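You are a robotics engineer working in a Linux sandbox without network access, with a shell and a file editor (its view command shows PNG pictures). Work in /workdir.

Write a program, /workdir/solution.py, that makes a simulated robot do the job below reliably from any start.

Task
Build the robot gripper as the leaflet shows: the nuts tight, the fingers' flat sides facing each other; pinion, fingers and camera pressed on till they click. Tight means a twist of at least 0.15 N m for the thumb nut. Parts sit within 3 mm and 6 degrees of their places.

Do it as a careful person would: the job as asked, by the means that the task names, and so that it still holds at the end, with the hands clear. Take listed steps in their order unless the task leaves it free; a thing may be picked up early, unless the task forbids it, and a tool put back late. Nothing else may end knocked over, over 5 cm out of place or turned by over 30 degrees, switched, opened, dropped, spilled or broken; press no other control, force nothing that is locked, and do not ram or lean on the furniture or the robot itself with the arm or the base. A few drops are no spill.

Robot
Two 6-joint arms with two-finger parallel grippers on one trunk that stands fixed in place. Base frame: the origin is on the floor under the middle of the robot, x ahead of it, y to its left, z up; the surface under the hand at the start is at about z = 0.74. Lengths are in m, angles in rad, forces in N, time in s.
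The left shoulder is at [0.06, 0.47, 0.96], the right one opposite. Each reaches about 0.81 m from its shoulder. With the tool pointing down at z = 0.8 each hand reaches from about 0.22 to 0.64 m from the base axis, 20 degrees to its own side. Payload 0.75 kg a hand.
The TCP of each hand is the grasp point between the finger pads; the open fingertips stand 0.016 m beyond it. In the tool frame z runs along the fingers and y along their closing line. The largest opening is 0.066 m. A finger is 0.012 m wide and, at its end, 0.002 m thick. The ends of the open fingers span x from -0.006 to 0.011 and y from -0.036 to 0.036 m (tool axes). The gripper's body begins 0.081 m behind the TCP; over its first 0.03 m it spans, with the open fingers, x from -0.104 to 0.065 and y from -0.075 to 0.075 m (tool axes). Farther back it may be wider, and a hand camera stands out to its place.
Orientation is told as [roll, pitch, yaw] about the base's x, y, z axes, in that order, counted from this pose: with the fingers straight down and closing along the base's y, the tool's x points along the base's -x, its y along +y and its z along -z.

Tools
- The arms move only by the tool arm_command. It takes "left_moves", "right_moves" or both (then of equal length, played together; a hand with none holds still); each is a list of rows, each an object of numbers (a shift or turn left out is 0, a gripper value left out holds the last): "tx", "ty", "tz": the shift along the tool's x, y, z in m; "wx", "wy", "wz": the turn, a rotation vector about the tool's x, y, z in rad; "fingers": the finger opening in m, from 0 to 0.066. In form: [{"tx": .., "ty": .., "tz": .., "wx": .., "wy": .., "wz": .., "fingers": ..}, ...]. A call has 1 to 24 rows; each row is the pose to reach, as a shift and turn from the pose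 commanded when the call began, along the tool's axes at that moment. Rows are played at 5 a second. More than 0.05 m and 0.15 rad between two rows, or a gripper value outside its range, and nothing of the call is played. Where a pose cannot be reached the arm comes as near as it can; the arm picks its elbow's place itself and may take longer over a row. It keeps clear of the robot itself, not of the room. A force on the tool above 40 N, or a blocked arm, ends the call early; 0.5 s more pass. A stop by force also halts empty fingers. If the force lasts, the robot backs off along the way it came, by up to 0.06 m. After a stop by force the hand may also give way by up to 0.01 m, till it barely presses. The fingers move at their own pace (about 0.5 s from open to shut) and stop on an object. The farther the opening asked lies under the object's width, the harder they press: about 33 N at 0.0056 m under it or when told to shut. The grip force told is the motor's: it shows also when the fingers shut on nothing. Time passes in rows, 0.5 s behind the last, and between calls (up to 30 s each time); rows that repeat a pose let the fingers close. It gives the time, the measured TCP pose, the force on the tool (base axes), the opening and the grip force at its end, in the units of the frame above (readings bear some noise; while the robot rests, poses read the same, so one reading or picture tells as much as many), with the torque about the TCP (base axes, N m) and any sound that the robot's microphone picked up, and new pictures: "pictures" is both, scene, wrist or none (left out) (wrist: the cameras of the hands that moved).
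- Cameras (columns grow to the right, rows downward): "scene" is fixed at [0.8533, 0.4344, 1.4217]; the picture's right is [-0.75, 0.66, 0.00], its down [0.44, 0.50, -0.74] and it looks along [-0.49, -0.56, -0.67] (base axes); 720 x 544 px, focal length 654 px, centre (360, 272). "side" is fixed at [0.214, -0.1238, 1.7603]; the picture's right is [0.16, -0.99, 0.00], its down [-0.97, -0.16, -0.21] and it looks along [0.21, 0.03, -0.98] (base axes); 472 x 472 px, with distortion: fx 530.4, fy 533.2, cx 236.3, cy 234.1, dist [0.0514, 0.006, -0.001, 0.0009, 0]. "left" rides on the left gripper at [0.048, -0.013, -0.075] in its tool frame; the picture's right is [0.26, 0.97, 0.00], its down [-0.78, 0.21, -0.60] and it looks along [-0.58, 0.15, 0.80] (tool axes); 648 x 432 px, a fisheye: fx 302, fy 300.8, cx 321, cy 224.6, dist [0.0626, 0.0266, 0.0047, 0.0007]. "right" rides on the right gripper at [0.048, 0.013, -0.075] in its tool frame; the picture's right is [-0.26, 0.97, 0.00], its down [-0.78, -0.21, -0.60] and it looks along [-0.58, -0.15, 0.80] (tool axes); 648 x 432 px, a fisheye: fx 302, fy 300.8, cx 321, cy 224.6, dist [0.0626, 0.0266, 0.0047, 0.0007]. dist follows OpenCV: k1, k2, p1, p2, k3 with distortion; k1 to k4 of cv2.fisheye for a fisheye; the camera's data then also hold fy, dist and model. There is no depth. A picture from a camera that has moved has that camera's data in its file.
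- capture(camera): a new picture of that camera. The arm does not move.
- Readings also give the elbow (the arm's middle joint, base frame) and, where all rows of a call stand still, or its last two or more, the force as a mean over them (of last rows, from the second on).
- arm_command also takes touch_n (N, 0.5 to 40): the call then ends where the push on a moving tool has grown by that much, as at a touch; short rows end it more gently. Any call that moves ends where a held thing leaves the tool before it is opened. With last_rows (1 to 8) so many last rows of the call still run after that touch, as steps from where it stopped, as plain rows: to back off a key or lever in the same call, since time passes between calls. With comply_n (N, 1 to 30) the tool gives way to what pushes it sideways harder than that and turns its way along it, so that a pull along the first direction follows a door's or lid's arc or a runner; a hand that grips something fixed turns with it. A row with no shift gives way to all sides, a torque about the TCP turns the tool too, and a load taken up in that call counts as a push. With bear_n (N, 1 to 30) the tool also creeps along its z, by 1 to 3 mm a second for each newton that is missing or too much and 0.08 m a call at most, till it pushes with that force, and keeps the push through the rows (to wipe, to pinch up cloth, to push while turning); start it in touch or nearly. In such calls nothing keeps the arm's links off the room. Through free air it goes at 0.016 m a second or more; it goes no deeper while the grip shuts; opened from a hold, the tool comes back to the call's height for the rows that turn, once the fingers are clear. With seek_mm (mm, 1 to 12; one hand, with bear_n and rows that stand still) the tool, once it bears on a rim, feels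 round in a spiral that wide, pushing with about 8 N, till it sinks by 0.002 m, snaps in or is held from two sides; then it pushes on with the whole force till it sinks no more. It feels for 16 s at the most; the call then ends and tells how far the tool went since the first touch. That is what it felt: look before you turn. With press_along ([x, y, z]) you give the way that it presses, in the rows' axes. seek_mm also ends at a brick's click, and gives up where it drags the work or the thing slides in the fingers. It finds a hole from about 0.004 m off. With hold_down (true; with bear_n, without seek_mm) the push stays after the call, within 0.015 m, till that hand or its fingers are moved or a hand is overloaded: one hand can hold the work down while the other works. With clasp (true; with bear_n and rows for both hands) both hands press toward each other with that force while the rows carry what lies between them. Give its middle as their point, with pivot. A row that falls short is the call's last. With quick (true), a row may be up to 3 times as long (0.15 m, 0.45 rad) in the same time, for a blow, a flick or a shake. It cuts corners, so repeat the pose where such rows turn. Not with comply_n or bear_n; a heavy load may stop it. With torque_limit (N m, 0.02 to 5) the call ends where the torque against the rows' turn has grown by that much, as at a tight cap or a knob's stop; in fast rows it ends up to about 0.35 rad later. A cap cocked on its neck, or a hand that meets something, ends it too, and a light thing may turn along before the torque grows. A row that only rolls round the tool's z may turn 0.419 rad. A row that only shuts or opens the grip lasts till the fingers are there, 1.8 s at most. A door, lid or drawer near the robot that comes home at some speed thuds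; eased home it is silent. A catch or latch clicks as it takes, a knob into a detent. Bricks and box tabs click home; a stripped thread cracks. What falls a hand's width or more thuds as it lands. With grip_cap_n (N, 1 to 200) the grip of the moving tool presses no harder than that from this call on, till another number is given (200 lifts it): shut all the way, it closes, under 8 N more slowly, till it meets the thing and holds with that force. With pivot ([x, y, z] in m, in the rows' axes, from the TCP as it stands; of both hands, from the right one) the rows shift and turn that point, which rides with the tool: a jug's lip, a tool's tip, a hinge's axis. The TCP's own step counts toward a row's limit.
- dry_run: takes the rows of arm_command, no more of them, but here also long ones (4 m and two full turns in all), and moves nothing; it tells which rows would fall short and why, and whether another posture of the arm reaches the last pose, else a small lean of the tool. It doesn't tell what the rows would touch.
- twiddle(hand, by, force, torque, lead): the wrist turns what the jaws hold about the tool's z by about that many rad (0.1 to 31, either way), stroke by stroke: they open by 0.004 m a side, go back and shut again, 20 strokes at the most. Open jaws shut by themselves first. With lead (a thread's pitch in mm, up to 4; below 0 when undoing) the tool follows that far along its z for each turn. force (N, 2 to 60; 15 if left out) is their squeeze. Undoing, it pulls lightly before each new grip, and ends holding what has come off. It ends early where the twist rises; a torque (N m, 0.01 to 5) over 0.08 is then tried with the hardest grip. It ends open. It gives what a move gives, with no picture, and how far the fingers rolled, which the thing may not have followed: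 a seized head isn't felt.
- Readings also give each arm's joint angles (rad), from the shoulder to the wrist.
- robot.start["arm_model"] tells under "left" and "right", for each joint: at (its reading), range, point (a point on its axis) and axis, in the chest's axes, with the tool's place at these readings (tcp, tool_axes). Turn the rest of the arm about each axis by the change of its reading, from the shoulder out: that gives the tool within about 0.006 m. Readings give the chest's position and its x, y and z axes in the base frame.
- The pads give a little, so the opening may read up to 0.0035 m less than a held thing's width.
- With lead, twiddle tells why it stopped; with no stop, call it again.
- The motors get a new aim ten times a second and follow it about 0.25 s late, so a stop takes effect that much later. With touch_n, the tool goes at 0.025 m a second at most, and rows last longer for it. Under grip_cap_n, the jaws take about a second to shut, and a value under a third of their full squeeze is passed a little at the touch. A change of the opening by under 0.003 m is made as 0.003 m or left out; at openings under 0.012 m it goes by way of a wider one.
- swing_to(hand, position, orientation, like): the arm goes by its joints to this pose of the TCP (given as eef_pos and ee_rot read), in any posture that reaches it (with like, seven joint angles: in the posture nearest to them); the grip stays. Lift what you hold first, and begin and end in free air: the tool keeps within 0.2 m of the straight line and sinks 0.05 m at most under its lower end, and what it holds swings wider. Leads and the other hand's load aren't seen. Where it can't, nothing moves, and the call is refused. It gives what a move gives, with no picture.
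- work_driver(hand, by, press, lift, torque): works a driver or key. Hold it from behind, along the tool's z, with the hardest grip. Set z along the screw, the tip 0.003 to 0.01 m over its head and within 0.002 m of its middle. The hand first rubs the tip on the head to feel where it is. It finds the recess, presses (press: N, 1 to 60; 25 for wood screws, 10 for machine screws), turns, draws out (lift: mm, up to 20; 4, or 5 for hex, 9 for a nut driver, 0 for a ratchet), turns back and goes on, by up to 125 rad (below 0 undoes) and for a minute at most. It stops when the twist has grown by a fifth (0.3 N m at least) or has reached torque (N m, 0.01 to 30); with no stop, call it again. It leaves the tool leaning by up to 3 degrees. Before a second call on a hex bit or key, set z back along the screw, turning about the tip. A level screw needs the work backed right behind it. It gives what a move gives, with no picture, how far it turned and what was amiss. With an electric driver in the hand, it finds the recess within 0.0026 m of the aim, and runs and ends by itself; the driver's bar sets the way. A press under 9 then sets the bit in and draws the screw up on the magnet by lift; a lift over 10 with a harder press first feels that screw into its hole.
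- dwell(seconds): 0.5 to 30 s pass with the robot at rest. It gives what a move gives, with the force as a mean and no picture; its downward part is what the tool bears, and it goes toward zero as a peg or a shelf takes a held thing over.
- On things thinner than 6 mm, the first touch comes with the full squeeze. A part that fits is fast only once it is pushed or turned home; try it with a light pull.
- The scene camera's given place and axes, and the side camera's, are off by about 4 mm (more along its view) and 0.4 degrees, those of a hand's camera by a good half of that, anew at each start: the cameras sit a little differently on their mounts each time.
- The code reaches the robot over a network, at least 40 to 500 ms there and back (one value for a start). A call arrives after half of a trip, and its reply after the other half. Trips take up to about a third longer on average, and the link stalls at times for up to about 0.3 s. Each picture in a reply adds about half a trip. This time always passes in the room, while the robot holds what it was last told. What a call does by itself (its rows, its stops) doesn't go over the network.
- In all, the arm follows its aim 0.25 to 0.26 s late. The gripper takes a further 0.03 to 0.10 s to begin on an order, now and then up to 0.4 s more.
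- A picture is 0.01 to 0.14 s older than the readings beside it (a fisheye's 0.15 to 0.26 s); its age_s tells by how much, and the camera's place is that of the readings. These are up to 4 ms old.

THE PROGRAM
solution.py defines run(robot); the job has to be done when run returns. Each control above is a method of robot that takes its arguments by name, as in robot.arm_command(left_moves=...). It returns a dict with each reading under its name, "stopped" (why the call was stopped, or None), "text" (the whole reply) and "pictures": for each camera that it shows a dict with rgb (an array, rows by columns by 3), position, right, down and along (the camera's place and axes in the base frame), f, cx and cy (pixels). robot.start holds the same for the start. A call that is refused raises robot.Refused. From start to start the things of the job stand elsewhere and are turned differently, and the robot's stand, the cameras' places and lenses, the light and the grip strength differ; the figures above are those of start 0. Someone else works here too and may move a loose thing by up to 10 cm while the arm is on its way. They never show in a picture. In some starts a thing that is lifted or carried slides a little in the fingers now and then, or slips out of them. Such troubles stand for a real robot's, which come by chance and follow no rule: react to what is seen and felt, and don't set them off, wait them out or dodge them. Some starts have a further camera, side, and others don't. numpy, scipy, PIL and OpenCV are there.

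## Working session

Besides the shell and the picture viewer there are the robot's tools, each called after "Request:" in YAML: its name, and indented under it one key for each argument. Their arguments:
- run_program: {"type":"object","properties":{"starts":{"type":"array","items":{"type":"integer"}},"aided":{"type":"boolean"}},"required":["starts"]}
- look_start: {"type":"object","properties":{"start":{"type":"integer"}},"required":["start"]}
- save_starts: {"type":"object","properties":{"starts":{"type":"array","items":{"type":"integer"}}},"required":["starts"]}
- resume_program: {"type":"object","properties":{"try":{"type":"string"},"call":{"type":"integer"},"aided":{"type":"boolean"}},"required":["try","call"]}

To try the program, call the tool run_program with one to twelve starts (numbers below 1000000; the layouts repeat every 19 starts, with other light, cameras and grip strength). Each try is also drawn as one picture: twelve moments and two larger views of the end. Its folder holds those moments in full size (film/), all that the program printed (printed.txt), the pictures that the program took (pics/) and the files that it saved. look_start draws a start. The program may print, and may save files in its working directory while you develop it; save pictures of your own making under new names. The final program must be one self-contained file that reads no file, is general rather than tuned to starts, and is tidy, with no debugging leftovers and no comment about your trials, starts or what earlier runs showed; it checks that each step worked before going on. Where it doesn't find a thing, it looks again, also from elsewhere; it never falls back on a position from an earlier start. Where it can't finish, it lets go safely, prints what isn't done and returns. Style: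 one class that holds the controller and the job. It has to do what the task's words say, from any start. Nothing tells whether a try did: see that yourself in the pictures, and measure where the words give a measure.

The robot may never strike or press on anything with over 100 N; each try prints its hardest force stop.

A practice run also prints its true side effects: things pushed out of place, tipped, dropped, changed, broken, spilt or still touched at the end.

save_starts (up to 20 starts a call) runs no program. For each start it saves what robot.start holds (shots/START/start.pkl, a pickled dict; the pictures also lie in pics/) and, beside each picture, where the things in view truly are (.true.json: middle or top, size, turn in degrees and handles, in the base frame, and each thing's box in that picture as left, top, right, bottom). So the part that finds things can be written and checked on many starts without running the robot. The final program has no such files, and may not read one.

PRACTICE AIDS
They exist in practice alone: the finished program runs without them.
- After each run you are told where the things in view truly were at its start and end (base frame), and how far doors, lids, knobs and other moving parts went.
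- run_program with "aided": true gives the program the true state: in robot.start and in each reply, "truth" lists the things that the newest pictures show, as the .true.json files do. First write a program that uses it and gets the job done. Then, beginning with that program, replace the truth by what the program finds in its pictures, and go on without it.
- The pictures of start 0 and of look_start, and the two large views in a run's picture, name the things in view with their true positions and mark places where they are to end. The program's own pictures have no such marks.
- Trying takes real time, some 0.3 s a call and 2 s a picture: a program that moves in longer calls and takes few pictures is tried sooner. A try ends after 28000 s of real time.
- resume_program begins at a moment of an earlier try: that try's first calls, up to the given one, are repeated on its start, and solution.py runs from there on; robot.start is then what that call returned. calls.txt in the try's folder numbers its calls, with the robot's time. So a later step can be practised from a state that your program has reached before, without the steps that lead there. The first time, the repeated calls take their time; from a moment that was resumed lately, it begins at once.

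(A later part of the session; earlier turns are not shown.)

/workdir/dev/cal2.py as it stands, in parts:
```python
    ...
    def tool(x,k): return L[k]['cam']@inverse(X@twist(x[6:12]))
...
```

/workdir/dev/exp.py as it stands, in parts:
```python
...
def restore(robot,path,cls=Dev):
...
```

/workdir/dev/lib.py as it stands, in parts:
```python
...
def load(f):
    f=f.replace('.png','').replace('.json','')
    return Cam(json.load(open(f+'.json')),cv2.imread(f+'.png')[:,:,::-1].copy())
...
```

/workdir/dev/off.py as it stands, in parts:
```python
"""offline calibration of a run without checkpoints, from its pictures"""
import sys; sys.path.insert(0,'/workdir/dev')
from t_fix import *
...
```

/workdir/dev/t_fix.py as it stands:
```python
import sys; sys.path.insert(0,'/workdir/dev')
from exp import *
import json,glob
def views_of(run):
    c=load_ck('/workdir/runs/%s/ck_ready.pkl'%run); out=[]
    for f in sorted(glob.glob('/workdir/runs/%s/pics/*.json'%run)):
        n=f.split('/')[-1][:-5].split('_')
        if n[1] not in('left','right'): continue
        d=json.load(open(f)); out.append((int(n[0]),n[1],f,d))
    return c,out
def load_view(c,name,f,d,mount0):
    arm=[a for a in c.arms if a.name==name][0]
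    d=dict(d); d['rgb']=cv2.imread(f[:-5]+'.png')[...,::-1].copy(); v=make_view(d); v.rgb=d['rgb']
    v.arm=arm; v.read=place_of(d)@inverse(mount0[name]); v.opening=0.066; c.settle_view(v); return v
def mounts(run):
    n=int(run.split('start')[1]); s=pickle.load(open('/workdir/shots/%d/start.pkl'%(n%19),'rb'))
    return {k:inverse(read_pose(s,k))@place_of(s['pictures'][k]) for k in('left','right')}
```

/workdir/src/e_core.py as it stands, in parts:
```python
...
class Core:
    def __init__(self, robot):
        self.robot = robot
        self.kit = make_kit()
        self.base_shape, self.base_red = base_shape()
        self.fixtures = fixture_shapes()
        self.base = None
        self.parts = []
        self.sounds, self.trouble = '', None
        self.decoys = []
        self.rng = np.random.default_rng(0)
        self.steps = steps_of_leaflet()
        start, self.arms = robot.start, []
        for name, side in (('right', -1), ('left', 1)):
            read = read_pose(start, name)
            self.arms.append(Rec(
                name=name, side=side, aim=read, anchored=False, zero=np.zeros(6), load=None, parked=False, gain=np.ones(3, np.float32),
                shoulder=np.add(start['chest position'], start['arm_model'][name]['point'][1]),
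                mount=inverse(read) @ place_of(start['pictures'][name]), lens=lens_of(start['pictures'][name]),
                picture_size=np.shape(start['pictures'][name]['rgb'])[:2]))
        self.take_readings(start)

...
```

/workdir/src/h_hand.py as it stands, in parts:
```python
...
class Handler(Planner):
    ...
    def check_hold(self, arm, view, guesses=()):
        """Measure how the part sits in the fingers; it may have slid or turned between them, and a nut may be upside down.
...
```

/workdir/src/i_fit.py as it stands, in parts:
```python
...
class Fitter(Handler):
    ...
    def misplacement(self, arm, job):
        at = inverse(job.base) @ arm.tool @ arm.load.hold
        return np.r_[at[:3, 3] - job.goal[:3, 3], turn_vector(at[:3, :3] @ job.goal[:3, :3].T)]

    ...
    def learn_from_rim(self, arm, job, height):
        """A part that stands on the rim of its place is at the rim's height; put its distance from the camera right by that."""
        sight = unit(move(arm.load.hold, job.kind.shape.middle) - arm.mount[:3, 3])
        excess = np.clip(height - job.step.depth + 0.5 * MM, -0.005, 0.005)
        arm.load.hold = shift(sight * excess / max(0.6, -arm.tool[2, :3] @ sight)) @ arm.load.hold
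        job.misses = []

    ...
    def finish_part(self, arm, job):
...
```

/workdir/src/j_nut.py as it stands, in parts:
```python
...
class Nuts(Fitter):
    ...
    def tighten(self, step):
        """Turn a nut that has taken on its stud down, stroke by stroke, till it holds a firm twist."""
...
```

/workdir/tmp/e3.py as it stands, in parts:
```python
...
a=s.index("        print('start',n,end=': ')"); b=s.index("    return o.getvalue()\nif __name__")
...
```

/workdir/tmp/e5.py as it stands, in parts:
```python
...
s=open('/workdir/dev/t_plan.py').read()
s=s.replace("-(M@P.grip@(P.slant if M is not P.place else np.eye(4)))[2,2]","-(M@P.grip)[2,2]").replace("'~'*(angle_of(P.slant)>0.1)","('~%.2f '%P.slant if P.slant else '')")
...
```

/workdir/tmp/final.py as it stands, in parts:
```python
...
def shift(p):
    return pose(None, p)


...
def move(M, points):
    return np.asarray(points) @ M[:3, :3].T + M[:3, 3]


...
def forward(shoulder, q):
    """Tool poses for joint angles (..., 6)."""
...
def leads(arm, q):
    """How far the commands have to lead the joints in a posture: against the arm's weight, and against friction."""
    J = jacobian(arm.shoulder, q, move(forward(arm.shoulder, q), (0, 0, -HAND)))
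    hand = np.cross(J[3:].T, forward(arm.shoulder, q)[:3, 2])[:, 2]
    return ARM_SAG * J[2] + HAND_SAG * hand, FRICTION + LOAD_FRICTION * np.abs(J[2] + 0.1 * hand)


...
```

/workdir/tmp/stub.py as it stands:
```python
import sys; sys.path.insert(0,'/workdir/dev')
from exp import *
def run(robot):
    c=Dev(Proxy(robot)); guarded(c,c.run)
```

```bash
cd /workdir; ls runs | grep 035; time timeout 570 python dev/t_plan2.py nuts 2>&1 | cut -c1-600
```

```text
035_start1
035_start10
035_start11
035_start12
035_start13
035_start17
035_start2
035_start3
035_start4
035_start5
035_start7
035_start8
stock 1 16
   servo score 1.02 sup 0.74 [-7.  6. -2.] tilt 1 true 0
   track score 1.22 sup 0.88 [-8.  5. -3.] tilt 0 true 0
   keeper score 0.92 sup 0.72 [-8.  6. -2.] tilt 0 true 0
   keeper score 0.80 sup 0.68 [-9.  7. -2.] tilt 0 true 0
   pinion score 0.92 sup 0.71 [-9.  4. -0.] tilt 102 true 102
   nut score 0.98 sup 0.84 [-6.  7. -1.] tilt 0 true 0
start 1: EARLY pad [  21. -101.] r7>7 e0.67; nut[r14>14 e1.54, l7>7 e1.47 c0.1] nut[r7>7 e1.66 c0.1] nut[r30>30 e0.95 c1.3] nut[r8>7 e0.70 c0.1] 64s
stock 10 16
   camera score 0.83 sup 0.63 [ 3. -3.  2.] tilt 179 true 0
start 10: EARLY nut [105. -40.] l45>28 e0.55; rack[r24>54 e1.16, l22>30 e1.20, l1>14 e1.56 c0.2] nut[r22>22 e0.70, l14>14 e1.13 c0.3] nut[r29>29 e0.70 c1.3] nut[r7>7 e1.16, l0>0 e0.83 c0.0] nut[r22>22 e1.10 c0.7] camera[l23>22 e0.63, l29>34 e1.76, l59>29 e1.33 c2.2] 78s
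start 11: pinion[l12>12 e0.95, l20>55 e1.32, l0>0 e1.72 c0.0] nut[r38>32 e1.43, l0>0 e0.86 c0.0] nut[r30>29 e0.71 c1.3] nut[r0>0 e1.05, l0>0 e0.86 c0.0] nut[r22>22 e1.60 c0.7] 91s
start 12: EARLY rack [52. -9.] l26>28 e0.74; pinion[l26>26 e0.66, l20>55 e1.62, l14>14 e1.70 c0.3] nut[r14>14 e1.11, l7>7 e1.43 c0.2] nut[r7>7 e1.26 c0.1] nut[r37>34 e1.23, r38>32 e1.69, l0>0 e1.36 c0.0] nut[r0>0 e1.63 c0.0] 91s
start 13: EARLYFAIL keeper; EARLY camera [104.  23.] r22>22 e0.76; EARLY nut [140. -21.] r22>22 e0.69; keeper[FAIL [ 90. 215.]] nut[r14>14 e1.70 c0.3] nut[r0>0 e0.84 c0.0] nut[r7>7 e1.92 c0.1] nut[r0>0 e1.36 c0.0] 82s
start 17: EARLY nut [88. 45.] l22>22 e0.67; EARLY pad [123. -25.] r~[ 0.2 -0.2  0. ] 29>28 e0.53; nut[r0>0 e1.27, l7>7 e1.08 c0.1] nut[r7>7 e1.44 c0.1] nut[r29>29 e2.08 c1.3] nut[r0>0 e1.25, r38>32 e1.81, r0>0 e1.74 c0.0] pad[r52>37 e1.74 c2.8] 89s
stock 2 16
   keeper score 0.84 sup 0.69 [-4.  4.  8.] tilt 87 true 0
start 2: EARLYFAIL keeper; keeper[FAIL [ 87. 217.]] nut[r14>14 e1.44 c0.3] nut[r0>0 e1.48 c0.0] nut[r7>7 e1.80 c0.1] nut[r0>0 e2.11 c0.0] pad[r8>7 e1.11, r37>31 e1.65, r7>7 e1.63 c0.1] 73s
stock 3 16
   keeper score 0.84 sup 0.64 [-2. -0.  6.] tilt 87 true 0
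   nut score 0.63 sup 0.36 [ 5. -2. -7.] tilt 47 true 51
start 3: EARLYFAIL keeper; EARLY nut [ 136. -164.] r~[0.5 0.  0. ] 9>28 e0.75; keeper[FAIL [ 89. 216.]] nut[r22>22 e1.12 c0.8] nut[r7>7 e2.15 c0.1] nut[r14>14 e1.31 c0.3] nut[r0>0 e1.60 c0.0] 74s
stock 4 16
   track score 1.00 sup 0.74 [12. -1. -2.] tilt 7 true 7
   keeper score 0.99 sup 0.77 [ 9. -2. -1.] tilt 1 true 0
   keeper score 0.87 sup 0.72 [ 9. -3. -1.] tilt 0 true 0
   pinion score 0.88 sup 0.68 [11. -1. -1.] tilt 1 true 0
   camera score 0.98 sup 0.76 [ 9. -2. -0.] tilt 0 true 0
start 4: EARLY pad [ 68. -24.] l22>22 e0.59; nut[r0>0 e1.19, l0>0 e0.89 c0.0] nut[r30>29 e0.89 c1.4] nut[l7>7 e0.63 c0.1] nut[l7>7 e0.56 c0.2] 66s
start 5: EARLY camera [120.  60.] r24>22 e0.37; EARLY nut [91. -9.] r7>7 e0.65; nut[r14>14 e1.69 c0.3] nut[r0>0 e1.06 c0.0] nut[r7>7 e2.20 c0.1] nut[r0>0 e2.09 c0.0] 76s
start 7: EARLY nut [62. 35.] r0>0 e0.90; EARLY pinion [59. 91.] r0>0 e0.61; rack[r41>0 e2.15 c0.7] nut[r0>0 e1.87 c0.0] nut[r0>0 e2.13 c0.0] nut[r0>0 e1.61 c0.0] nut[r0>0 e1.05 c0.0] 81s
stock 8 16
   pad score 0.98 sup 0.84 [-8. -6. -0.] tilt 0 true 0
   rack score 1.08 sup 0.80 [-8. -7. -3.] tilt 12 true 11
   pad score 0.95 sup 0.75 [-11.  -9.  -1.] tilt 90 true 90
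   finger score 0.96 sup 0.81 [-7. -6. -1.] tilt 0 true 0
   finger score 0.97 sup 0.73 [-8. -7. -0.] tilt 0 true 0
   nut score 0.98 sup 0.86 [-6. -8. -0.] tilt 0 true 0
   nut score 0.97 sup 0.86 [-9. -6. -0.] tilt 0 true 0
start 8: EARLY nut [72. -4.] r7>7 e0.71; EARLY nut [68. 46.] r15>14 e0.70; nut[r14>14 e1.59 c0.3] nut[r0>0 e1.96 c0.0] nut[r0>0 e1.60 c0.0] nut[r0>0 e0.87 c0.0] 88s
real	8m45.942s
user	16m36.885s
sys	0m7.773s
```

```bash
cd /workdir; cat > /tmp/t10.py <<'EOF'
import sys; sys.path.insert(0,'/workdir/dev')
from off import *
class Smoke(Top):
    def note(s,*a):
        if a[0] in('log','started'): print(a[0],a[-1])
    def drive(s,arm,aims,**k): arm.q=np.array(aims[-1])-leads(arm,aims[-1])[0]; arm.tool=forward(arm.shoulder,arm.q); arm.read=arm.aim=forward(arm.shoulder,arm.q-arm.zero); s.n+=1; arm.opening=max(k.get('fingers') or 0,0.02) if k.get('fingers') is not None else arm.opening; assert s.n<150
    def send(s,arm,aims,**k): s.drive(arm,aims)
    def hand_view(s,arm,picture=None): return Top.hand_view(s,arm,s.P)
    def observe(s,arm,job): s.check_hold(arm,s.hand_view(arm)); job.base=shift((0.004,0,0))@s.b0; return s.misplacement(arm,job)
for k in (7,13):
    f='/workdir/runs/037_start37/ck_held%d.pkl'%k
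    c=restore(Rec(start={},Refused=Exception),f,Smoke); c.n=0; c.b0=c.base; arm=[a for a in c.arms if a.load][0]; n=c.robot.n
    J=[x for m in range(n-3,n+60) for x in glob.glob(os.path.dirname(f)+'/pics/%03d_%s.json'%(m,arm.name))]; j=min(J,key=lambda x:np.linalg.norm(json.load(open(x))['position']-move(arm.read,arm.mount[:3,3]))); c.P=json.load(open(j)); c.P['rgb']=cv2.imread(j[:-5]+'.png')[...,::-1].copy()
    job=arm.load.job
    try:
        if k==13:
            h=arm.load.hold; c.learn_from_rim(arm,job,job.step.depth+0.004); print(r1((arm.tool@arm.load.hold-arm.tool@h)[:3,3])); arm.load.hold=h
        c.finish_part(arm,job); print('ok',c.n)
        if k==7:
            c.sight_part=lambda *a:(True,True); c.tighten(job.step)
    except (Trouble,AssertionError) as e: print('trouble',repr(e),c.n)
EOF
python /tmp/t10.py; python -m pyflakes src/*.py 2>/dev/null | grep -v "import \*\|may be undefined" | head
```

```text
log [4. 0. 0.]
started 6
ok 7
trouble Trouble('the hand met something beside the nut') 9
[-1.1  0.3 -4.5]
log [4. 0. 0.]
trouble Trouble('the pad cannot reach its place as it is held') 1
```

```bash
cd /workdir; cp -r src tmp/src_039; cp tmp/stub.py solution.py
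```

```text
(no output)
```

Request:
run_program:
  starts: [74,67,51,58,60,62,68,50,64,65,59,93]

```text
start 74: the program ran to its end; ended at 2632 s after 825 calls; force stops 0; side effects: none; picture: runs/040_start74/film.png
truly, at the start (base frame, m): servo middle [0.331, -0.031, 0.776], turned 92.0 degrees; rack track middle [0.317, 0.27, 0.758], turned 81.0 degrees; rack middle [0.404, -0.261, 0.763], turned 30.0 degrees; keeper strip middle [0.506, 0.215, 0.764], turned -90.0 degrees; fingertip pad middle [0.483, -0.3, 0.761], turned 6.0 degrees; rack middle [0.365, -0.332, 0.763], turned -170.0 degrees; keeper strip middle [0.552, 0.215, 0.764], turned -90.0 degrees; fingertip pad middle [0.596, -0.023, 0.746], turned 108.0 degrees; pinion middle [0.309, 0.019, 0.758], turned -149.0 degrees; finger middle [0.433, -0.155, 0.782], turned -90.0 degrees; finger middle [0.433, -0.21, 0.782], turned -90.0 degrees; thumb nut middle [0.551, 0.046, 0.758], turned 120.0 degrees; thumb nut middle [0.49, -0.238, 0.758], turned -124.0 degrees; thumb nut middle [0.331, -0.278, 0.758], turned -71.0 degrees; thumb nut middle [0.549, -0.375, 0.75], turned 175.0 degrees; wrist camera middle [0.388, 0.193, 0.771], turned 138.0 degrees
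truly, at the end (base frame, m): servo middle [0.464, -0.01, 0.782], turned -90.0 degrees; rack track middle [0.464, 0.0, 0.8], turned -90.0 degrees; rack middle [0.469, -0.011, 0.811], turned 90.0 degrees; keeper strip middle [0.486, 0.001, 0.809], turned 90.0 degrees; fingertip pad middle [0.464, -0.028, 0.874], turned -90.0 degrees; rack middle [0.459, 0.012, 0.811], turned -90.0 degrees; keeper strip middle [0.441, 0.001, 0.809], turned -90.0 degrees; fingertip pad middle [0.464, 0.028, 0.874], turned 90.0 degrees; pinion middle [0.464, 0.001, 0.809], turned -56.0 degrees; finger middle [0.464, -0.032, 0.848], turned 90.0 degrees; finger middle [0.464, 0.033, 0.848], turned -90.0 degrees; thumb nut middle [0.486, 0.062, 0.819], turned 99.0 degrees; thumb nut middle [0.486, -0.062, 0.819], turned -173.0 degrees; thumb nut middle [0.441, 0.063, 0.819], turned 46.0 degrees; thumb nut middle [0.441, -0.061, 0.819], turned -90.0 degrees; wrist camera middle [0.414, 0.001, 0.781], turned 90.0 degrees
done 16 troubles 4 calls 825 time 2632

start 67: the program ran to its end; ended at 2062 s after 772 calls; force stops 0; side effects: none; picture: runs/040_start67/film.png
truly, at the start (base frame, m): servo middle [0.378, 0.052, 0.776], turned 35.0 degrees; rack track middle [0.426, 0.402, 0.758], turned -102.0 degrees; rack middle [0.384, -0.179, 0.763], turned -19.0 degrees; keeper strip middle [0.556, 0.265, 0.764], turned -90.0 degrees; fingertip pad middle [0.405, -0.03, 0.761], turned -58.0 degrees; rack middle [0.397, -0.297, 0.763], turned -123.0 degrees; keeper strip middle [0.602, 0.265, 0.764], turned -90.0 degrees; fingertip pad middle [0.397, -0.062, 0.761], turned 84.0 degrees; pinion middle [0.376, 0.157, 0.758], turned -113.0 degrees; finger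 middle [0.483, -0.105, 0.782], turned -90.0 degrees; finger middle [0.483, -0.16, 0.782], turned -90.0 degrees; thumb nut middle [0.618, 0.012, 0.758], turned 161.0 degrees; thumb nut middle [0.426, -0.113, 0.758], turned -83.0 degrees; thumb nut middle [0.618, -0.166, 0.758], turned -13.0 degrees; thumb nut middle [0.622, -0.269, 0.758], turned 139.0 degrees; wrist camera middle [0.622, 0.142, 0.771], turned -139.0 degrees
truly, at the end (base frame, m): servo middle [0.514, 0.039, 0.782], turned -90.0 degrees; rack track middle [0.514, 0.051, 0.8], turned -90.0 degrees; rack middle [0.519, 0.039, 0.811], turned 90.0 degrees; keeper strip middle [0.537, 0.051, 0.809], turned -90.0 degrees; fingertip pad middle [0.514, 0.022, 0.874], turned -89.0 degrees; rack middle [0.51, 0.06, 0.811], turned -90.0 degrees; keeper strip middle [0.492, 0.05, 0.809], turned -90.0 degrees; fingertip pad middle [0.514, 0.077, 0.874], turned 90.0 degrees; pinion middle [0.514, 0.05, 0.809], turned -24.0 degrees; finger middle [0.514, 0.018, 0.848], turned 90.0 degrees; finger middle [0.515, 0.081, 0.848], turned -90.0 degrees; thumb nut middle [0.492, 0.113, 0.819], turned 159.0 degrees; thumb nut middle [0.537, 0.112, 0.819], turned -24.0 degrees; thumb nut middle [0.536, -0.012, 0.819], turned -37.0 degrees; thumb nut middle [0.491, -0.011, 0.819], turned -139.0 degrees; wrist camera middle [0.465, 0.051, 0.781], turned -90.0 degrees
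done 16 troubles 2 calls 772 time 2062

start 51: the program ran to its end; ended at 2043 s after 694 calls; force stops 0; side effects: none; picture: runs/040_start51/film.png
truly, at the start (base frame, m): servo middle [0.352, -0.091, 0.776], turned 10.0 degrees; rack track middle [0.349, 0.191, 0.758], turned -47.0 degrees; rack middle [0.322, -0.188, 0.763], turned 4.0 degrees; keeper strip middle [0.506, 0.115, 0.764], turned -90.0 degrees; fingertip pad middle [0.394, -0.399, 0.761], turned 37.0 degrees; rack middle [0.401, -0.214, 0.763], turned 163.0 degrees; keeper strip middle [0.552, 0.115, 0.764], turned -90.0 degrees; fingertip pad middle [0.304, -0.313, 0.761], turned 4.0 degrees; pinion middle [0.455, 0.128, 0.758], turned 25.0 degrees; finger middle [0.433, -0.255, 0.782], turned -90.0 degrees; finger middle [0.433, -0.31, 0.782], turned -90.0 degrees; thumb nut middle [0.474, -0.374, 0.758], turned -23.0 degrees; thumb nut middle [0.528, -0.179, 0.758], turned 170.0 degrees; thumb nut middle [0.605, -0.121, 0.748], turned 73.0 degrees; thumb nut middle [0.393, -0.456, 0.758], turned -168.0 degrees; wrist camera middle [0.566, -0.076, 0.771], turned -137.0 degrees
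truly, at the end (base frame, m): servo middle [0.463, -0.111, 0.782], turned -89.0 degrees; rack track middle [0.463, -0.099, 0.8], turned -90.0 degrees; rack middle [0.459, -0.088, 0.811], turned -90.0 degrees; keeper strip middle [0.485, -0.1, 0.809], turned -90.0 degrees; fingertip pad middle [0.463, -0.072, 0.874], turned -90.0 degrees; rack middle [0.468, -0.109, 0.811], turned 91.0 degrees; keeper strip middle [0.441, -0.099, 0.809], turned -90.0 degrees; fingertip pad middle [0.464, -0.126, 0.874], turned -89.0 degrees; pinion middle [0.463, -0.1, 0.809], turned 26.0 degrees; finger middle [0.464, -0.131, 0.848], turned 91.0 degrees; finger middle [0.463, -0.067, 0.848], turned -90.0 degrees; thumb nut middle [0.486, -0.161, 0.819], turned -43.0 degrees; thumb nut middle [0.486, -0.037, 0.819], turned -108.0 degrees; thumb nut middle [0.441, -0.038, 0.819], turned -11.0 degrees; thumb nut middle [0.441, -0.162, 0.819], turned -134.0 degrees; wrist camera middle [0.414, -0.1, 0.781], turned -91.0 degrees
done 16 troubles 0 calls 694 time 2043

start 58: the program ran to its end; ended at 2058 s after 737 calls; force stops 0; side effects: none; picture: runs/040_start58/film.png
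truly, at the start (base frame, m): servo middle [0.569, 0.023, 0.776], turned -12.0 degrees; rack track middle [0.39, 0.254, 0.758], turned 120.0 degrees; rack middle [0.366, -0.229, 0.763], turned -174.0 degrees; keeper strip middle [0.506, 0.215, 0.764], turned -90.0 degrees; fingertip pad middle [0.484, -0.101, 0.761], turned -32.0 degrees; rack middle [0.313, -0.333, 0.763], turned 71.0 degrees; keeper strip middle [0.552, 0.215, 0.764], turned -90.0 degrees; fingertip pad middle [0.385, -0.29, 0.761], turned 174.0 degrees; pinion middle [0.362, 0.382, 0.748], turned -176.0 degrees; finger middle [0.433, -0.155, 0.782], turned -90.0 degrees; finger middle [0.433, -0.21, 0.782], turned -90.0 degrees; thumb nut middle [0.468, -0.373, 0.748], turned 99.0 degrees; thumb nut middle [0.576, -0.174, 0.758], turned -94.0 degrees; thumb nut middle [0.557, -0.075, 0.758], turned -79.0 degrees; thumb nut middle [0.507, -0.344, 0.758], turned 103.0 degrees; wrist camera middle [0.416, 0.124, 0.771], turned -71.0 degrees
truly, at the end (base frame, m): servo middle [0.464, -0.011, 0.782], turned -90.0 degrees; rack track middle [0.465, -0.001, 0.8], turned -90.0 degrees; rack middle [0.469, -0.01, 0.811], turned 90.0 degrees; keeper strip middle [0.487, -0.001, 0.809], turned 90.0 degrees; fingertip pad middle [0.464, -0.026, 0.874], turned -90.0 degrees; rack middle [0.46, 0.012, 0.811], turned -90.0 degrees; keeper strip middle [0.442, -0.001, 0.809], turned 90.0 degrees; fingertip pad middle [0.465, 0.028, 0.874], turned 89.0 degrees; pinion middle [0.464, 0.0, 0.809], turned 2.0 degrees; finger middle [0.465, -0.031, 0.848], turned 90.0 degrees; finger middle [0.465, 0.033, 0.848], turned -90.0 degrees; thumb nut middle [0.441, 0.062, 0.819], turned 82.0 degrees; thumb nut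 middle [0.487, -0.062, 0.819], turned -90.0 degrees; thumb nut middle [0.486, 0.062, 0.819], turned -69.0 degrees; thumb nut middle [0.442, -0.062, 0.819], turned 139.0 degrees; wrist camera middle [0.415, 0.0, 0.781], turned -90.0 degrees
done 16 troubles 3 calls 737 time 2058

start 60: the program ran to its end; ended at 2031 s after 742 calls; force stops 0; side effects: none; picture: runs/040_start60/film.png
truly, at the start (base frame, m): servo middle [0.423, 0.075, 0.776], turned 177.0 degrees; rack track middle [0.33, 0.123, 0.758], turned -90.0 degrees; rack middle [0.326, -0.254, 0.763], turned 150.0 degrees; keeper strip middle [0.506, 0.165, 0.764], turned -90.0 degrees; fingertip pad middle [0.376, -0.324, 0.761], turned 41.0 degrees; rack middle [0.367, -0.158, 0.763], turned -1.0 degrees; keeper strip middle [0.552, 0.165, 0.764], turned -90.0 degrees; fingertip pad middle [0.558, -0.357, 0.761], turned -171.0 degrees; pinion middle [0.5, 0.284, 0.758], turned 6.0 degrees; finger middle [0.433, -0.205, 0.782], turned -90.0 degrees; finger middle [0.433, -0.26, 0.782], turned -90.0 degrees; thumb nut middle [0.314, -0.399, 0.758], turned -112.0 degrees; thumb nut middle [0.501, -0.162, 0.758], turned -11.0 degrees; thumb nut middle [0.369, -0.101, 0.758], turned -106.0 degrees; thumb nut middle [0.588, -0.21, 0.751], turned 119.0 degrees; wrist camera middle [0.461, 0.197, 0.771], turned -116.0 degrees
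truly, at the end (base frame, m): servo middle [0.465, -0.062, 0.782], turned -90.0 degrees; rack track middle [0.465, -0.052, 0.8], turned -90.0 degrees; rack middle [0.46, -0.041, 0.811], turned -90.0 degrees; keeper strip middle [0.487, -0.051, 0.809], turned -90.0 degrees; fingertip pad middle [0.465, -0.079, 0.874], turned -90.0 degrees; rack middle [0.469, -0.063, 0.811], turned 91.0 degrees; keeper strip middle [0.443, -0.052, 0.809], turned -90.0 degrees; fingertip pad middle [0.465, -0.024, 0.874], turned -90.0 degrees; pinion middle [0.465, -0.051, 0.809], turned 76.0 degrees; finger middle [0.465, -0.084, 0.848], turned 90.0 degrees; finger middle [0.465, -0.019, 0.848], turned -90.0 degrees; thumb nut middle [0.443, -0.113, 0.819], turned -116.0 degrees; thumb nut middle [0.488, -0.113, 0.819], turned 5.0 degrees; thumb nut middle [0.488, 0.011, 0.819], turned -45.0 degrees; thumb nut middle [0.443, 0.011, 0.819], turned 177.0 degrees; wrist camera middle [0.416, -0.052, 0.781], turned 89.0 degrees
done 16 troubles 1 calls 742 time 2031

start 62: the program ran to its end; ended at 2075 s after 679 calls; force stops 0; side effects: none; picture: runs/040_start62/film.png
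truly, at the start (base frame, m): servo middle [0.444, 0.032, 0.776], turned -175.0 degrees; rack track middle [0.348, 0.213, 0.758], turned -100.0 degrees; rack middle [0.562, -0.385, 0.763], turned -75.0 degrees; keeper strip middle [0.506, 0.115, 0.764], turned -90.0 degrees; fingertip pad middle [0.344, -0.221, 0.761], turned -52.0 degrees; rack middle [0.465, -0.351, 0.763], turned 14.0 degrees; keeper strip middle [0.552, 0.115, 0.764], turned -90.0 degrees; fingertip pad middle [0.387, -0.36, 0.761], turned -72.0 degrees; pinion middle [0.457, 0.133, 0.758], turned -112.0 degrees; finger middle [0.433, -0.255, 0.782], turned -90.0 degrees; finger middle [0.433, -0.31, 0.782], turned -90.0 degrees; thumb nut middle [0.525, -0.213, 0.758], turned 46.0 degrees; thumb nut middle [0.554, -0.109, 0.758], turned -105.0 degrees; thumb nut middle [0.373, -0.448, 0.758], turned -84.0 degrees; thumb nut middle [0.321, -0.453, 0.758], turned -81.0 degrees; wrist camera middle [0.583, -0.039, 0.761], turned -86.0 degrees
truly, at the end (base frame, m): servo middle [0.464, -0.109, 0.782], turned -89.0 degrees; rack track middle [0.465, -0.098, 0.8], turned 90.0 degrees; rack middle [0.46, -0.087, 0.811], turned -90.0 degrees; keeper strip middle [0.486, -0.098, 0.809], turned -90.0 degrees; fingertip pad middle [0.465, -0.127, 0.874], turned -90.0 degrees; rack middle [0.47, -0.11, 0.811], turned 90.0 degrees; keeper strip middle [0.442, -0.099, 0.809], turned -90.0 degrees; fingertip pad middle [0.464, -0.071, 0.874], turned -90.0 degrees; pinion middle [0.464, -0.098, 0.809], turned -115.0 degrees; finger middle [0.465, -0.131, 0.848], turned 90.0 degrees; finger middle [0.464, -0.066, 0.848], turned -90.0 degrees; thumb nut middle [0.486, -0.036, 0.819], turned -160.0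 degrees; thumb nut middle [0.487, -0.16, 0.819], turned -73.0 degrees; thumb nut middle [0.441, -0.037, 0.819], turned 99.0 degrees; thumb nut middle [0.442, -0.161, 0.819], turned -76.0 degrees; wrist camera middle [0.415, -0.099, 0.781], turned -90.0 degrees
done 16 troubles 1 calls 679 time 2075

start 68: the program ran to its end; ended at 2116 s after 690 calls; force stops 0; side effects: none; picture: runs/040_start68/film.png
truly, at the start (base frame, m): servo middle [0.373, 0.054, 0.776], turned 89.0 degrees; rack track middle [0.331, 0.192, 0.758], turned -100.0 degrees; rack middle [0.321, -0.012, 0.763], turned 166.0 degrees; keeper strip middle [0.506, 0.315, 0.764], turned -90.0 degrees; fingertip pad middle [0.324, 0.069, 0.761], turned 119.0 degrees; rack middle [0.347, -0.235, 0.763], turned -156.0 degrees; keeper strip middle [0.552, 0.315, 0.764], turned -90.0 degrees; fingertip pad middle [0.372, -0.077, 0.761], turned 166.0 degrees; pinion middle [0.558, 0.479, 0.748], turned -78.0 degrees; finger middle [0.433, -0.055, 0.782], turned -90.0 degrees; finger middle [0.433, -0.11, 0.782], turned -90.0 degrees; thumb nut middle [0.489, -0.004, 0.758], turned -155.0 degrees; thumb nut middle [0.523, -0.275, 0.75], turned 3.0 degrees; thumb nut middle [0.307, -0.151, 0.758], turned -161.0 degrees; thumb nut middle [0.474, -0.147, 0.758], turned -164.0 degrees; wrist camera middle [0.458, 0.293, 0.771], turned -42.0 degrees
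truly, at the end (base frame, m): servo middle [0.465, 0.088, 0.782], turned -91.0 degrees; rack track middle [0.465, 0.098, 0.8], turned 90.0 degrees; rack middle [0.47, 0.088, 0.811], turned 90.0 degrees; keeper strip middle [0.488, 0.098, 0.809], turned 90.0 degrees; fingertip pad middle [0.465, 0.072, 0.874], turned -90.0 degrees; rack middle [0.461, 0.11, 0.811], turned -90.0 degrees; keeper strip middle [0.443, 0.099, 0.809], turned -90.0 degrees; fingertip pad middle [0.465, 0.126, 0.874], turned 90.0 degrees; pinion middle [0.465, 0.099, 0.809], turned 46.0 degrees; finger middle [0.465, 0.131, 0.848], turned -90.0 degrees; finger middle [0.465, 0.067, 0.848], turned 90.0 degrees; thumb nut middle [0.488, 0.16, 0.819], turned -176.0 degrees; thumb nut middle [0.443, 0.16, 0.819], turned -100.0 degrees; thumb nut middle [0.487, 0.036, 0.819], turned -100.0 degrees; thumb nut middle [0.442, 0.036, 0.819], turned 160.0 degrees; wrist camera middle [0.416, 0.099, 0.78], turned -90.0 degrees
done 16 troubles 2 calls 690 time 2116

start 50: the program ran to its end; ended at 1890 s after 676 calls; force stops 1, the hardest at 40 N; side effects: none; picture: runs/040_start50/film.png
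truly, at the start (base frame, m): servo middle [0.32, 0.038, 0.776], turned -15.0 degrees; rack track middle [0.376, 0.191, 0.758], turned -49.0 degrees; rack middle [0.531, 0.017, 0.763], turned 60.0 degrees; keeper strip middle [0.506, 0.215, 0.764], turned -90.0 degrees; fingertip pad middle [0.307, -0.347, 0.761], turned 13.0 degrees; rack middle [0.298, -0.093, 0.763], turned 89.0 degrees; keeper strip middle [0.552, 0.215, 0.764], turned -90.0 degrees; fingertip pad middle [0.472, -0.111, 0.761], turned -56.0 degrees; pinion middle [0.6, 0.104, 0.748], turned 124.0 degrees; finger middle [0.433, -0.155, 0.782], turned -90.0 degrees; finger middle [0.433, -0.21, 0.782], turned -90.0 degrees; thumb nut middle [0.46, -0.337, 0.758], turned 35.0 degrees; thumb nut middle [0.548, -0.229, 0.758], turned -22.0 degrees; thumb nut middle [0.383, -0.123, 0.758], turned -115.0 degrees; thumb nut middle [0.62, -0.337, 0.748], turned 36.0 degrees; wrist camera middle [0.531, 0.322, 0.771], turned 163.0 degrees
truly, at the end (base frame, m): servo middle [0.463, -0.01, 0.782], turned -90.0 degrees; rack track middle [0.464, 0.0, 0.8], turned 90.0 degrees; rack middle [0.469, -0.01, 0.811], turned 90.0 degrees; keeper strip middle [0.486, 0.0, 0.809], turned 90.0 degrees; fingertip pad middle [0.464, 0.027, 0.874], turned -90.0 degrees; rack middle [0.459, 0.011, 0.811], turned -90.0 degrees; keeper strip middle [0.442, 0.0, 0.809], turned -90.0 degrees; fingertip pad middle [0.464, -0.027, 0.874], turned -90.0 degrees; pinion middle [0.463, 0.001, 0.809], turned 98.0 degrees; finger middle [0.464, -0.031, 0.848], turned 90.0 degrees; finger middle [0.464, 0.032, 0.848], turned -90.0 degrees; thumb nut middle [0.441, 0.062, 0.819], turned -173.0 degrees; thumb nut middle [0.486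, -0.062, 0.819], turned 55.0 degrees; thumb nut middle [0.486, 0.062, 0.819], turned -80.0 degrees; thumb nut middle [0.441, -0.062, 0.819], turned 138.0 degrees; wrist camera middle [0.414, 0.001, 0.781], turned 90.0 degrees
done 16 troubles 3 calls 676 time 1890

start 64: the program ran to its end; ended at 1924 s after 589 calls; force stops 0; side effects: none; picture: runs/040_start64/film.png
truly, at the start (base frame, m): servo middle [0.31, -0.126, 0.776], turned -43.0 degrees; rack track middle [0.298, 0.065, 0.758], turned -90.0 degrees; rack middle [0.418, -0.506, 0.757], turned 125.0 degrees; keeper strip middle [0.456, 0.065, 0.764], turned -90.0 degrees; fingertip pad middle [0.258, -0.329, 0.761], turned 156.0 degrees; rack middle [0.559, -0.446, 0.754], turned -46.0 degrees; keeper strip middle [0.502, 0.065, 0.764], turned -90.0 degrees; fingertip pad middle [0.295, -0.396, 0.761], turned -94.0 degrees; pinion middle [0.471, -0.058, 0.758], turned -67.0 degrees; finger middle [0.383, -0.305, 0.782], turned -90.0 degrees; finger middle [0.383, -0.36, 0.782], turned -90.0 degrees; thumb nut middle [0.344, -0.399, 0.758], turned -9.0 degrees; thumb nut middle [0.508, -0.191, 0.758], turned -15.0 degrees; thumb nut middle [0.475, -0.116, 0.758], turned 40.0 degrees; thumb nut middle [0.303, -0.197, 0.758], turned -84.0 degrees; wrist camera middle [0.306, 0.191, 0.771], turned 28.0 degrees
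truly, at the end (base frame, m): servo middle [0.414, -0.16, 0.782], turned -90.0 degrees; rack track middle [0.414, -0.148, 0.8], turned -90.0 degrees; rack middle [0.41, -0.138, 0.811], turned -90.0 degrees; keeper strip middle [0.437, -0.148, 0.809], turned -90.0 degrees; fingertip pad middle [0.414, -0.177, 0.874], turned 90.0 degrees; rack middle [0.419, -0.161, 0.811], turned 90.0 degrees; keeper strip middle [0.391, -0.148, 0.809], turned -90.0 degrees; fingertip pad middle [0.414, -0.122, 0.874], turned -90.0 degrees; pinion middle [0.414, -0.149, 0.809], turned -60.0 degrees; finger middle [0.414, -0.182, 0.848], turned 90.0 degrees; finger middle [0.414, -0.117, 0.848], turned -90.0 degrees; thumb nut middle [0.392, -0.211, 0.819], turned -30.0 degrees; thumb nut middle [0.437, -0.087, 0.819], turned -87.0 degrees; thumb nut middle [0.437, -0.211, 0.819], turned 32.0 degrees; thumb nut middle [0.392, -0.087, 0.819], turned -87.0 degrees; wrist camera middle [0.365, -0.149, 0.781], turned -90.0 degrees
done 16 troubles 0 calls 589 time 1924

start 65: the program ran to its end; ended at 1924 s after 646 calls; force stops 8, the hardest at 40 N; side effects: none; picture: runs/040_start65/film.png
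truly, at the start (base frame, m): servo middle [0.418, 0.178, 0.776], turned -108.0 degrees; rack track middle [0.353, 0.242, 0.758], turned 87.0 degrees; rack middle [0.316, -0.068, 0.763], turned -39.0 degrees; keeper strip middle [0.506, 0.115, 0.764], turned -90.0 degrees; fingertip pad middle [0.482, -0.258, 0.761], turned 41.0 degrees; rack middle [0.508, -0.361, 0.763], turned -163.0 degrees; keeper strip middle [0.552, 0.115, 0.764], turned -90.0 degrees; fingertip pad middle [0.604, -0.446, 0.749], turned 103.0 degrees; pinion middle [0.404, 0.016, 0.758], turned -102.0 degrees; finger middle [0.433, -0.255, 0.782], turned -90.0 degrees; finger middle [0.433, -0.31, 0.782], turned -90.0 degrees; thumb nut middle [0.356, -0.192, 0.758], turned 46.0 degrees; thumb nut middle [0.532, -0.055, 0.758], turned -99.0 degrees; thumb nut middle [0.536, -0.104, 0.758], turned 51.0 degrees; thumb nut middle [0.388, -0.361, 0.758], turned 80.0 degrees; wrist camera middle [0.466, 0.301, 0.751], turned 32.0 degrees
truly, at the end (base frame, m): servo middle [0.464, -0.11, 0.782], turned -91.0 degrees; rack track middle [0.465, -0.099, 0.8], turned 90.0 degrees; rack middle [0.469, -0.107, 0.811], turned 90.0 degrees; keeper strip middle [0.487, -0.099, 0.809], turned 90.0 degrees; fingertip pad middle [0.464, -0.124, 0.874], turned -90.0 degrees; rack middle [0.461, -0.087, 0.811], turned -90.0 degrees; keeper strip middle [0.442, -0.098, 0.809], turned -90.0 degrees; fingertip pad middle [0.604, -0.446, 0.749], turned 103.0 degrees; pinion middle [0.465, -0.099, 0.809], turned -104.0 degrees; finger middle [0.465, -0.128, 0.848], turned 90.0 degrees; finger middle [0.465, -0.066, 0.848], turned -90.0 degrees; thumb nut middle [0.487, -0.161, 0.819], turned 57.0 degrees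; thumb nut middle [0.442, -0.161, 0.819], turned -118.0 degrees; thumb nut middle [0.487, -0.037, 0.819], turned -163.0 degrees; thumb nut middle [0.442, -0.037, 0.819], turned 155.0 degrees; wrist camera middle [0.466, 0.301, 0.751], turned 32.0 degrees
done 14 troubles 9 calls 646 time 1924

start 59: the program ran to its end; ended at 1840 s after 672 calls; force stops 0; side effects: none; picture: runs/040_start59/film.png
truly, at the start (base frame, m): servo middle [0.552, -0.09, 0.776], turned -47.0 degrees; rack track middle [0.325, -0.013, 0.758], turned 81.0 degrees; rack middle [0.355, -0.255, 0.763], turned 104.0 degrees; keeper strip middle [0.506, 0.115, 0.764], turned -90.0 degrees; fingertip pad middle [0.309, -0.353, 0.761], turned -86.0 degrees; rack middle [0.585, -0.407, 0.763], turned -22.0 degrees; keeper strip middle [0.552, 0.115, 0.764], turned -90.0 degrees; fingertip pad middle [0.594, -0.362, 0.749], turned 86.0 degrees; pinion middle [0.377, 0.191, 0.758], turned 111.0 degrees; finger middle [0.433, -0.255, 0.782], turned -90.0 degrees; finger middle [0.433, -0.31, 0.782], turned -90.0 degrees; thumb nut middle [0.497, -0.229, 0.758], turned -56.0 degrees; thumb nut middle [0.45, -0.418, 0.758], turned 49.0 degrees; thumb nut middle [0.488, -0.346, 0.758], turned 152.0 degrees; thumb nut middle [0.354, -0.444, 0.758], turned -118.0 degrees; wrist camera middle [0.491, 0.229, 0.771], turned -134.0 degrees
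truly, at the end (base frame, m): servo middle [0.464, -0.11, 0.782], turned -90.0 degrees; rack track middle [0.464, -0.099, 0.8], turned -90.0 degrees; rack middle [0.468, -0.111, 0.811], turned 90.0 degrees; keeper strip middle [0.442, -0.1, 0.809], turned -90.0 degrees; fingertip pad middle [0.464, -0.073, 0.874], turned 90.0 degrees; rack middle [0.459, -0.089, 0.811], turned -90.0 degrees; keeper strip middle [0.486, -0.099, 0.809], turned -90.0 degrees; fingertip pad middle [0.464, -0.128, 0.874], turned 90.0 degrees; pinion middle [0.464, -0.099, 0.809], turned 110.0 degrees; finger middle [0.464, -0.132, 0.848], turned 90.0 degrees; finger middle [0.463, -0.068, 0.848], turned -90.0 degrees; thumb nut middle [0.486, -0.038, 0.819], turned 112.0 degrees; thumb nut middle [0.441, -0.038, 0.819], turned -129.0 degrees; thumb nut middle [0.486, -0.162, 0.819], turned 126.0 degrees; thumb nut middle [0.441, -0.162, 0.819], turned -135.0 degrees; wrist camera middle [0.414, -0.1, 0.781], turned 90.0 degrees
done 16 troubles 0 calls 672 time 1840

start 93: the program ran to its end; ended at 2309 s after 740 calls; force stops 0; side effects: none; picture: runs/040_start93/film.png
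truly, at the start (base frame, m): servo middle [0.331, -0.031, 0.776], turned 92.0 degrees; rack track middle [0.317, 0.27, 0.758], turned 81.0 degrees; rack middle [0.404, -0.261, 0.763], turned 30.0 degrees; keeper strip middle [0.506, 0.215, 0.764], turned -90.0 degrees; fingertip pad middle [0.483, -0.3, 0.761], turned 6.0 degrees; rack middle [0.364, -0.332, 0.763], turned -170.0 degrees; keeper strip middle [0.552, 0.215, 0.764], turned -90.0 degrees; fingertip pad middle [0.596, -0.023, 0.746], turned 108.0 degrees; pinion middle [0.309, 0.019, 0.758], turned -149.0 degrees; finger middle [0.433, -0.155, 0.782], turned -90.0 degrees; finger middle [0.433, -0.21, 0.782], turned -90.0 degrees; thumb nut middle [0.551, 0.046, 0.758], turned 120.0 degrees; thumb nut middle [0.49, -0.238, 0.758], turned -124.0 degrees; thumb nut middle [0.331, -0.278, 0.758], turned -71.0 degrees; thumb nut middle [0.549, -0.375, 0.75], turned 175.0 degrees; wrist camera middle [0.388, 0.193, 0.771], turned 138.0 degrees
truly, at the end (base frame, m): servo middle [0.465, -0.011, 0.782], turned -89.0 degrees; rack track middle [0.465, 0.0, 0.8], turned -90.0 degrees; rack middle [0.47, -0.011, 0.811], turned 90.0 degrees; keeper strip middle [0.488, 0.001, 0.809], turned 90.0 degrees; fingertip pad middle [0.465, 0.027, 0.874], turned -90.0 degrees; rack middle [0.461, 0.011, 0.811], turned -90.0 degrees; keeper strip middle [0.443, 0.0, 0.809], turned -90.0 degrees; fingertip pad middle [0.465, -0.028, 0.874], turned -90.0 degrees; pinion middle [0.465, 0.0, 0.809], turned 79.0 degrees; finger middle [0.465, -0.032, 0.848], turned 90.0 degrees; finger middle [0.465, 0.032, 0.848], turned -90.0 degrees; thumb nut middle [0.487, 0.062, 0.819], turned 176.0 degrees; thumb nut middle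 [0.487, -0.062, 0.819], turned -126.0 degrees; thumb nut middle [0.442, 0.062, 0.819], turned -110.0 degrees; thumb nut middle [0.442, -0.062, 0.819], turned -33.0 degrees; wrist camera middle [0.416, 0.0, 0.781], turned 90.0 degrees
done 16 troubles 1 calls 740 time 2309
```

```bash
cd /workdir; ls runs | tail -15; ls runs/040_start65 | head -30; grep -n "TROUBLE" runs/040_start*/log.txt | cut -c1-260
```

```text
038_start48
038_start49
038_start55
040_start50
040_start51
040_start58
040_start59
040_start60
040_start62
040_start64
040_start65
040_start67
040_start68
040_start74
040_start93
001_inspect.jpg
002_hover.jpg
003_hold.jpg
004_hold.jpg
005_inspect.jpg
006_hover.jpg
007_hold.jpg
008_hold.jpg
009_inspect.jpg
010_hover.jpg
011_hold.jpg
012_hold.jpg
013_inspect.jpg
014_hover.jpg
015_hold.jpg
016_hold.jpg
017_assembly.jpg
018_hold.jpg
019_assembly.jpg
020_hold.jpg
021_assembly.jpg
022_hold.jpg
023_assembly.jpg
024_hold.jpg
025_assembly.jpg
026_assembly.jpg
027_placed.jpg
028_inspect.jpg
029_hover.jpg
030_hold.jpg
runs/040_start50/log.txt:23:[36 142] TROUBLE the rack is not where it was seen
runs/040_start50/log.txt:25:[51 186] TROUBLE the rack is not where it was seen
runs/040_start50/log.txt:555:[608 1712] TROUBLE the right arm was stopped: stopped in row 1 (right hand): the force on the tool passed its limit at 40 N (the readings are from after the stop); the commanded pose is now the measured one
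runs/040_start58/log.txt:295:[291 790] TROUBLE the nut slipped out of the fingers
runs/040_start58/log.txt:379:[417 1140] TROUBLE the fingers did not close on the nut as they should
runs/040_start58/log.txt:394:[423 1158] TROUBLE the nut is not on its place
runs/040_start60/log.txt:685:[657 1803] TROUBLE the pad does not go on
runs/040_start62/log.txt:69:[89 322] TROUBLE the track is not where it was seen
runs/040_start65/log.txt:585:[622 1894] TROUBLE the pad is not where it was seen
runs/040_start65/log.txt:587:[625 1898] TROUBLE the right arm was stopped: stopped in row 5 (right hand): the force on the tool passed its limit at 40 N (the readings are from after the stop); the commanded pose is now the measured one
runs/040_start65/log.txt:589:[628 1902] TROUBLE the right arm was stopped: stopped in row 4 (right hand): the force on the tool passed its limit at 40 N (the readings are from after the stop); the commanded pose is now the measured one
runs/040_start65/log.txt:591:[631 1906] TROUBLE the right arm was stopped: stopped in row 4 (right hand): the force on the tool passed its limit at 40 N (the readings are from after the stop); the commanded pose is now the measured one
runs/040_start65/log.txt:593:[634 1910] TROUBLE the right arm was stopped: stopped in row 3 (right hand): the force on the tool passed its limit at 40 N (the readings are from after the stop); the commanded pose is now the measured one
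runs/040_start65/log.txt:595:[637 1913] TROUBLE the right arm was stopped: stopped in row 3 (right hand): the force on the tool passed its limit at 40 N (the readings are from after the stop); the commanded pose is now the measured one
runs/040_start65/log.txt:597:[640 1916] TROUBLE the right arm was stopped: stopped in row 4 (right hand): the force on the tool passed its limit at 40 N (the readings are from after the stop); the commanded pose is now the measured one
runs/040_start65/log.txt:599:[643 1921] TROUBLE the right arm was stopped: stopped in row 3 (right hand): the force on the tool passed its limit at 40 N (the readings are from after the stop); the commanded pose is now the measured one
runs/040_start65/log.txt:601:[646 1924] TROUBLE the right arm was stopped: stopped in row 3 (right hand): the force on the tool passed its limit at 40 N (the readings are from after the stop); the commanded pose is now the measured one
runs/040_start67/log.txt:104:[103 306] TROUBLE the fingers did not close on the rack as they should
runs/040_start67/log.txt:110:[109 320] TROUBLE the fingers did not close on the rack as they should
runs/040_start68/log.txt:281:[258 835] TROUBLE the nut is not where it was seen
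runs/040_start68/log.txt:473:[567 1755] TROUBLE the hand met something beside the finger
runs/040_start74/log.txt:21:[45 178] TROUBLE the nut is not where it was seen
runs/040_start74/log.txt:590:[595 1888] TROUBLE the pad does not go on
runs/040_start74/log.txt:741:[677 2146] TROUBLE the pad does not go on
runs/040_start74/log.txt:842:[723 2315] TROUBLE the pad does not go on
runs/040_start93/log.txt:407:[454 1405] TROUBLE the nut slipped out of the fingers
```

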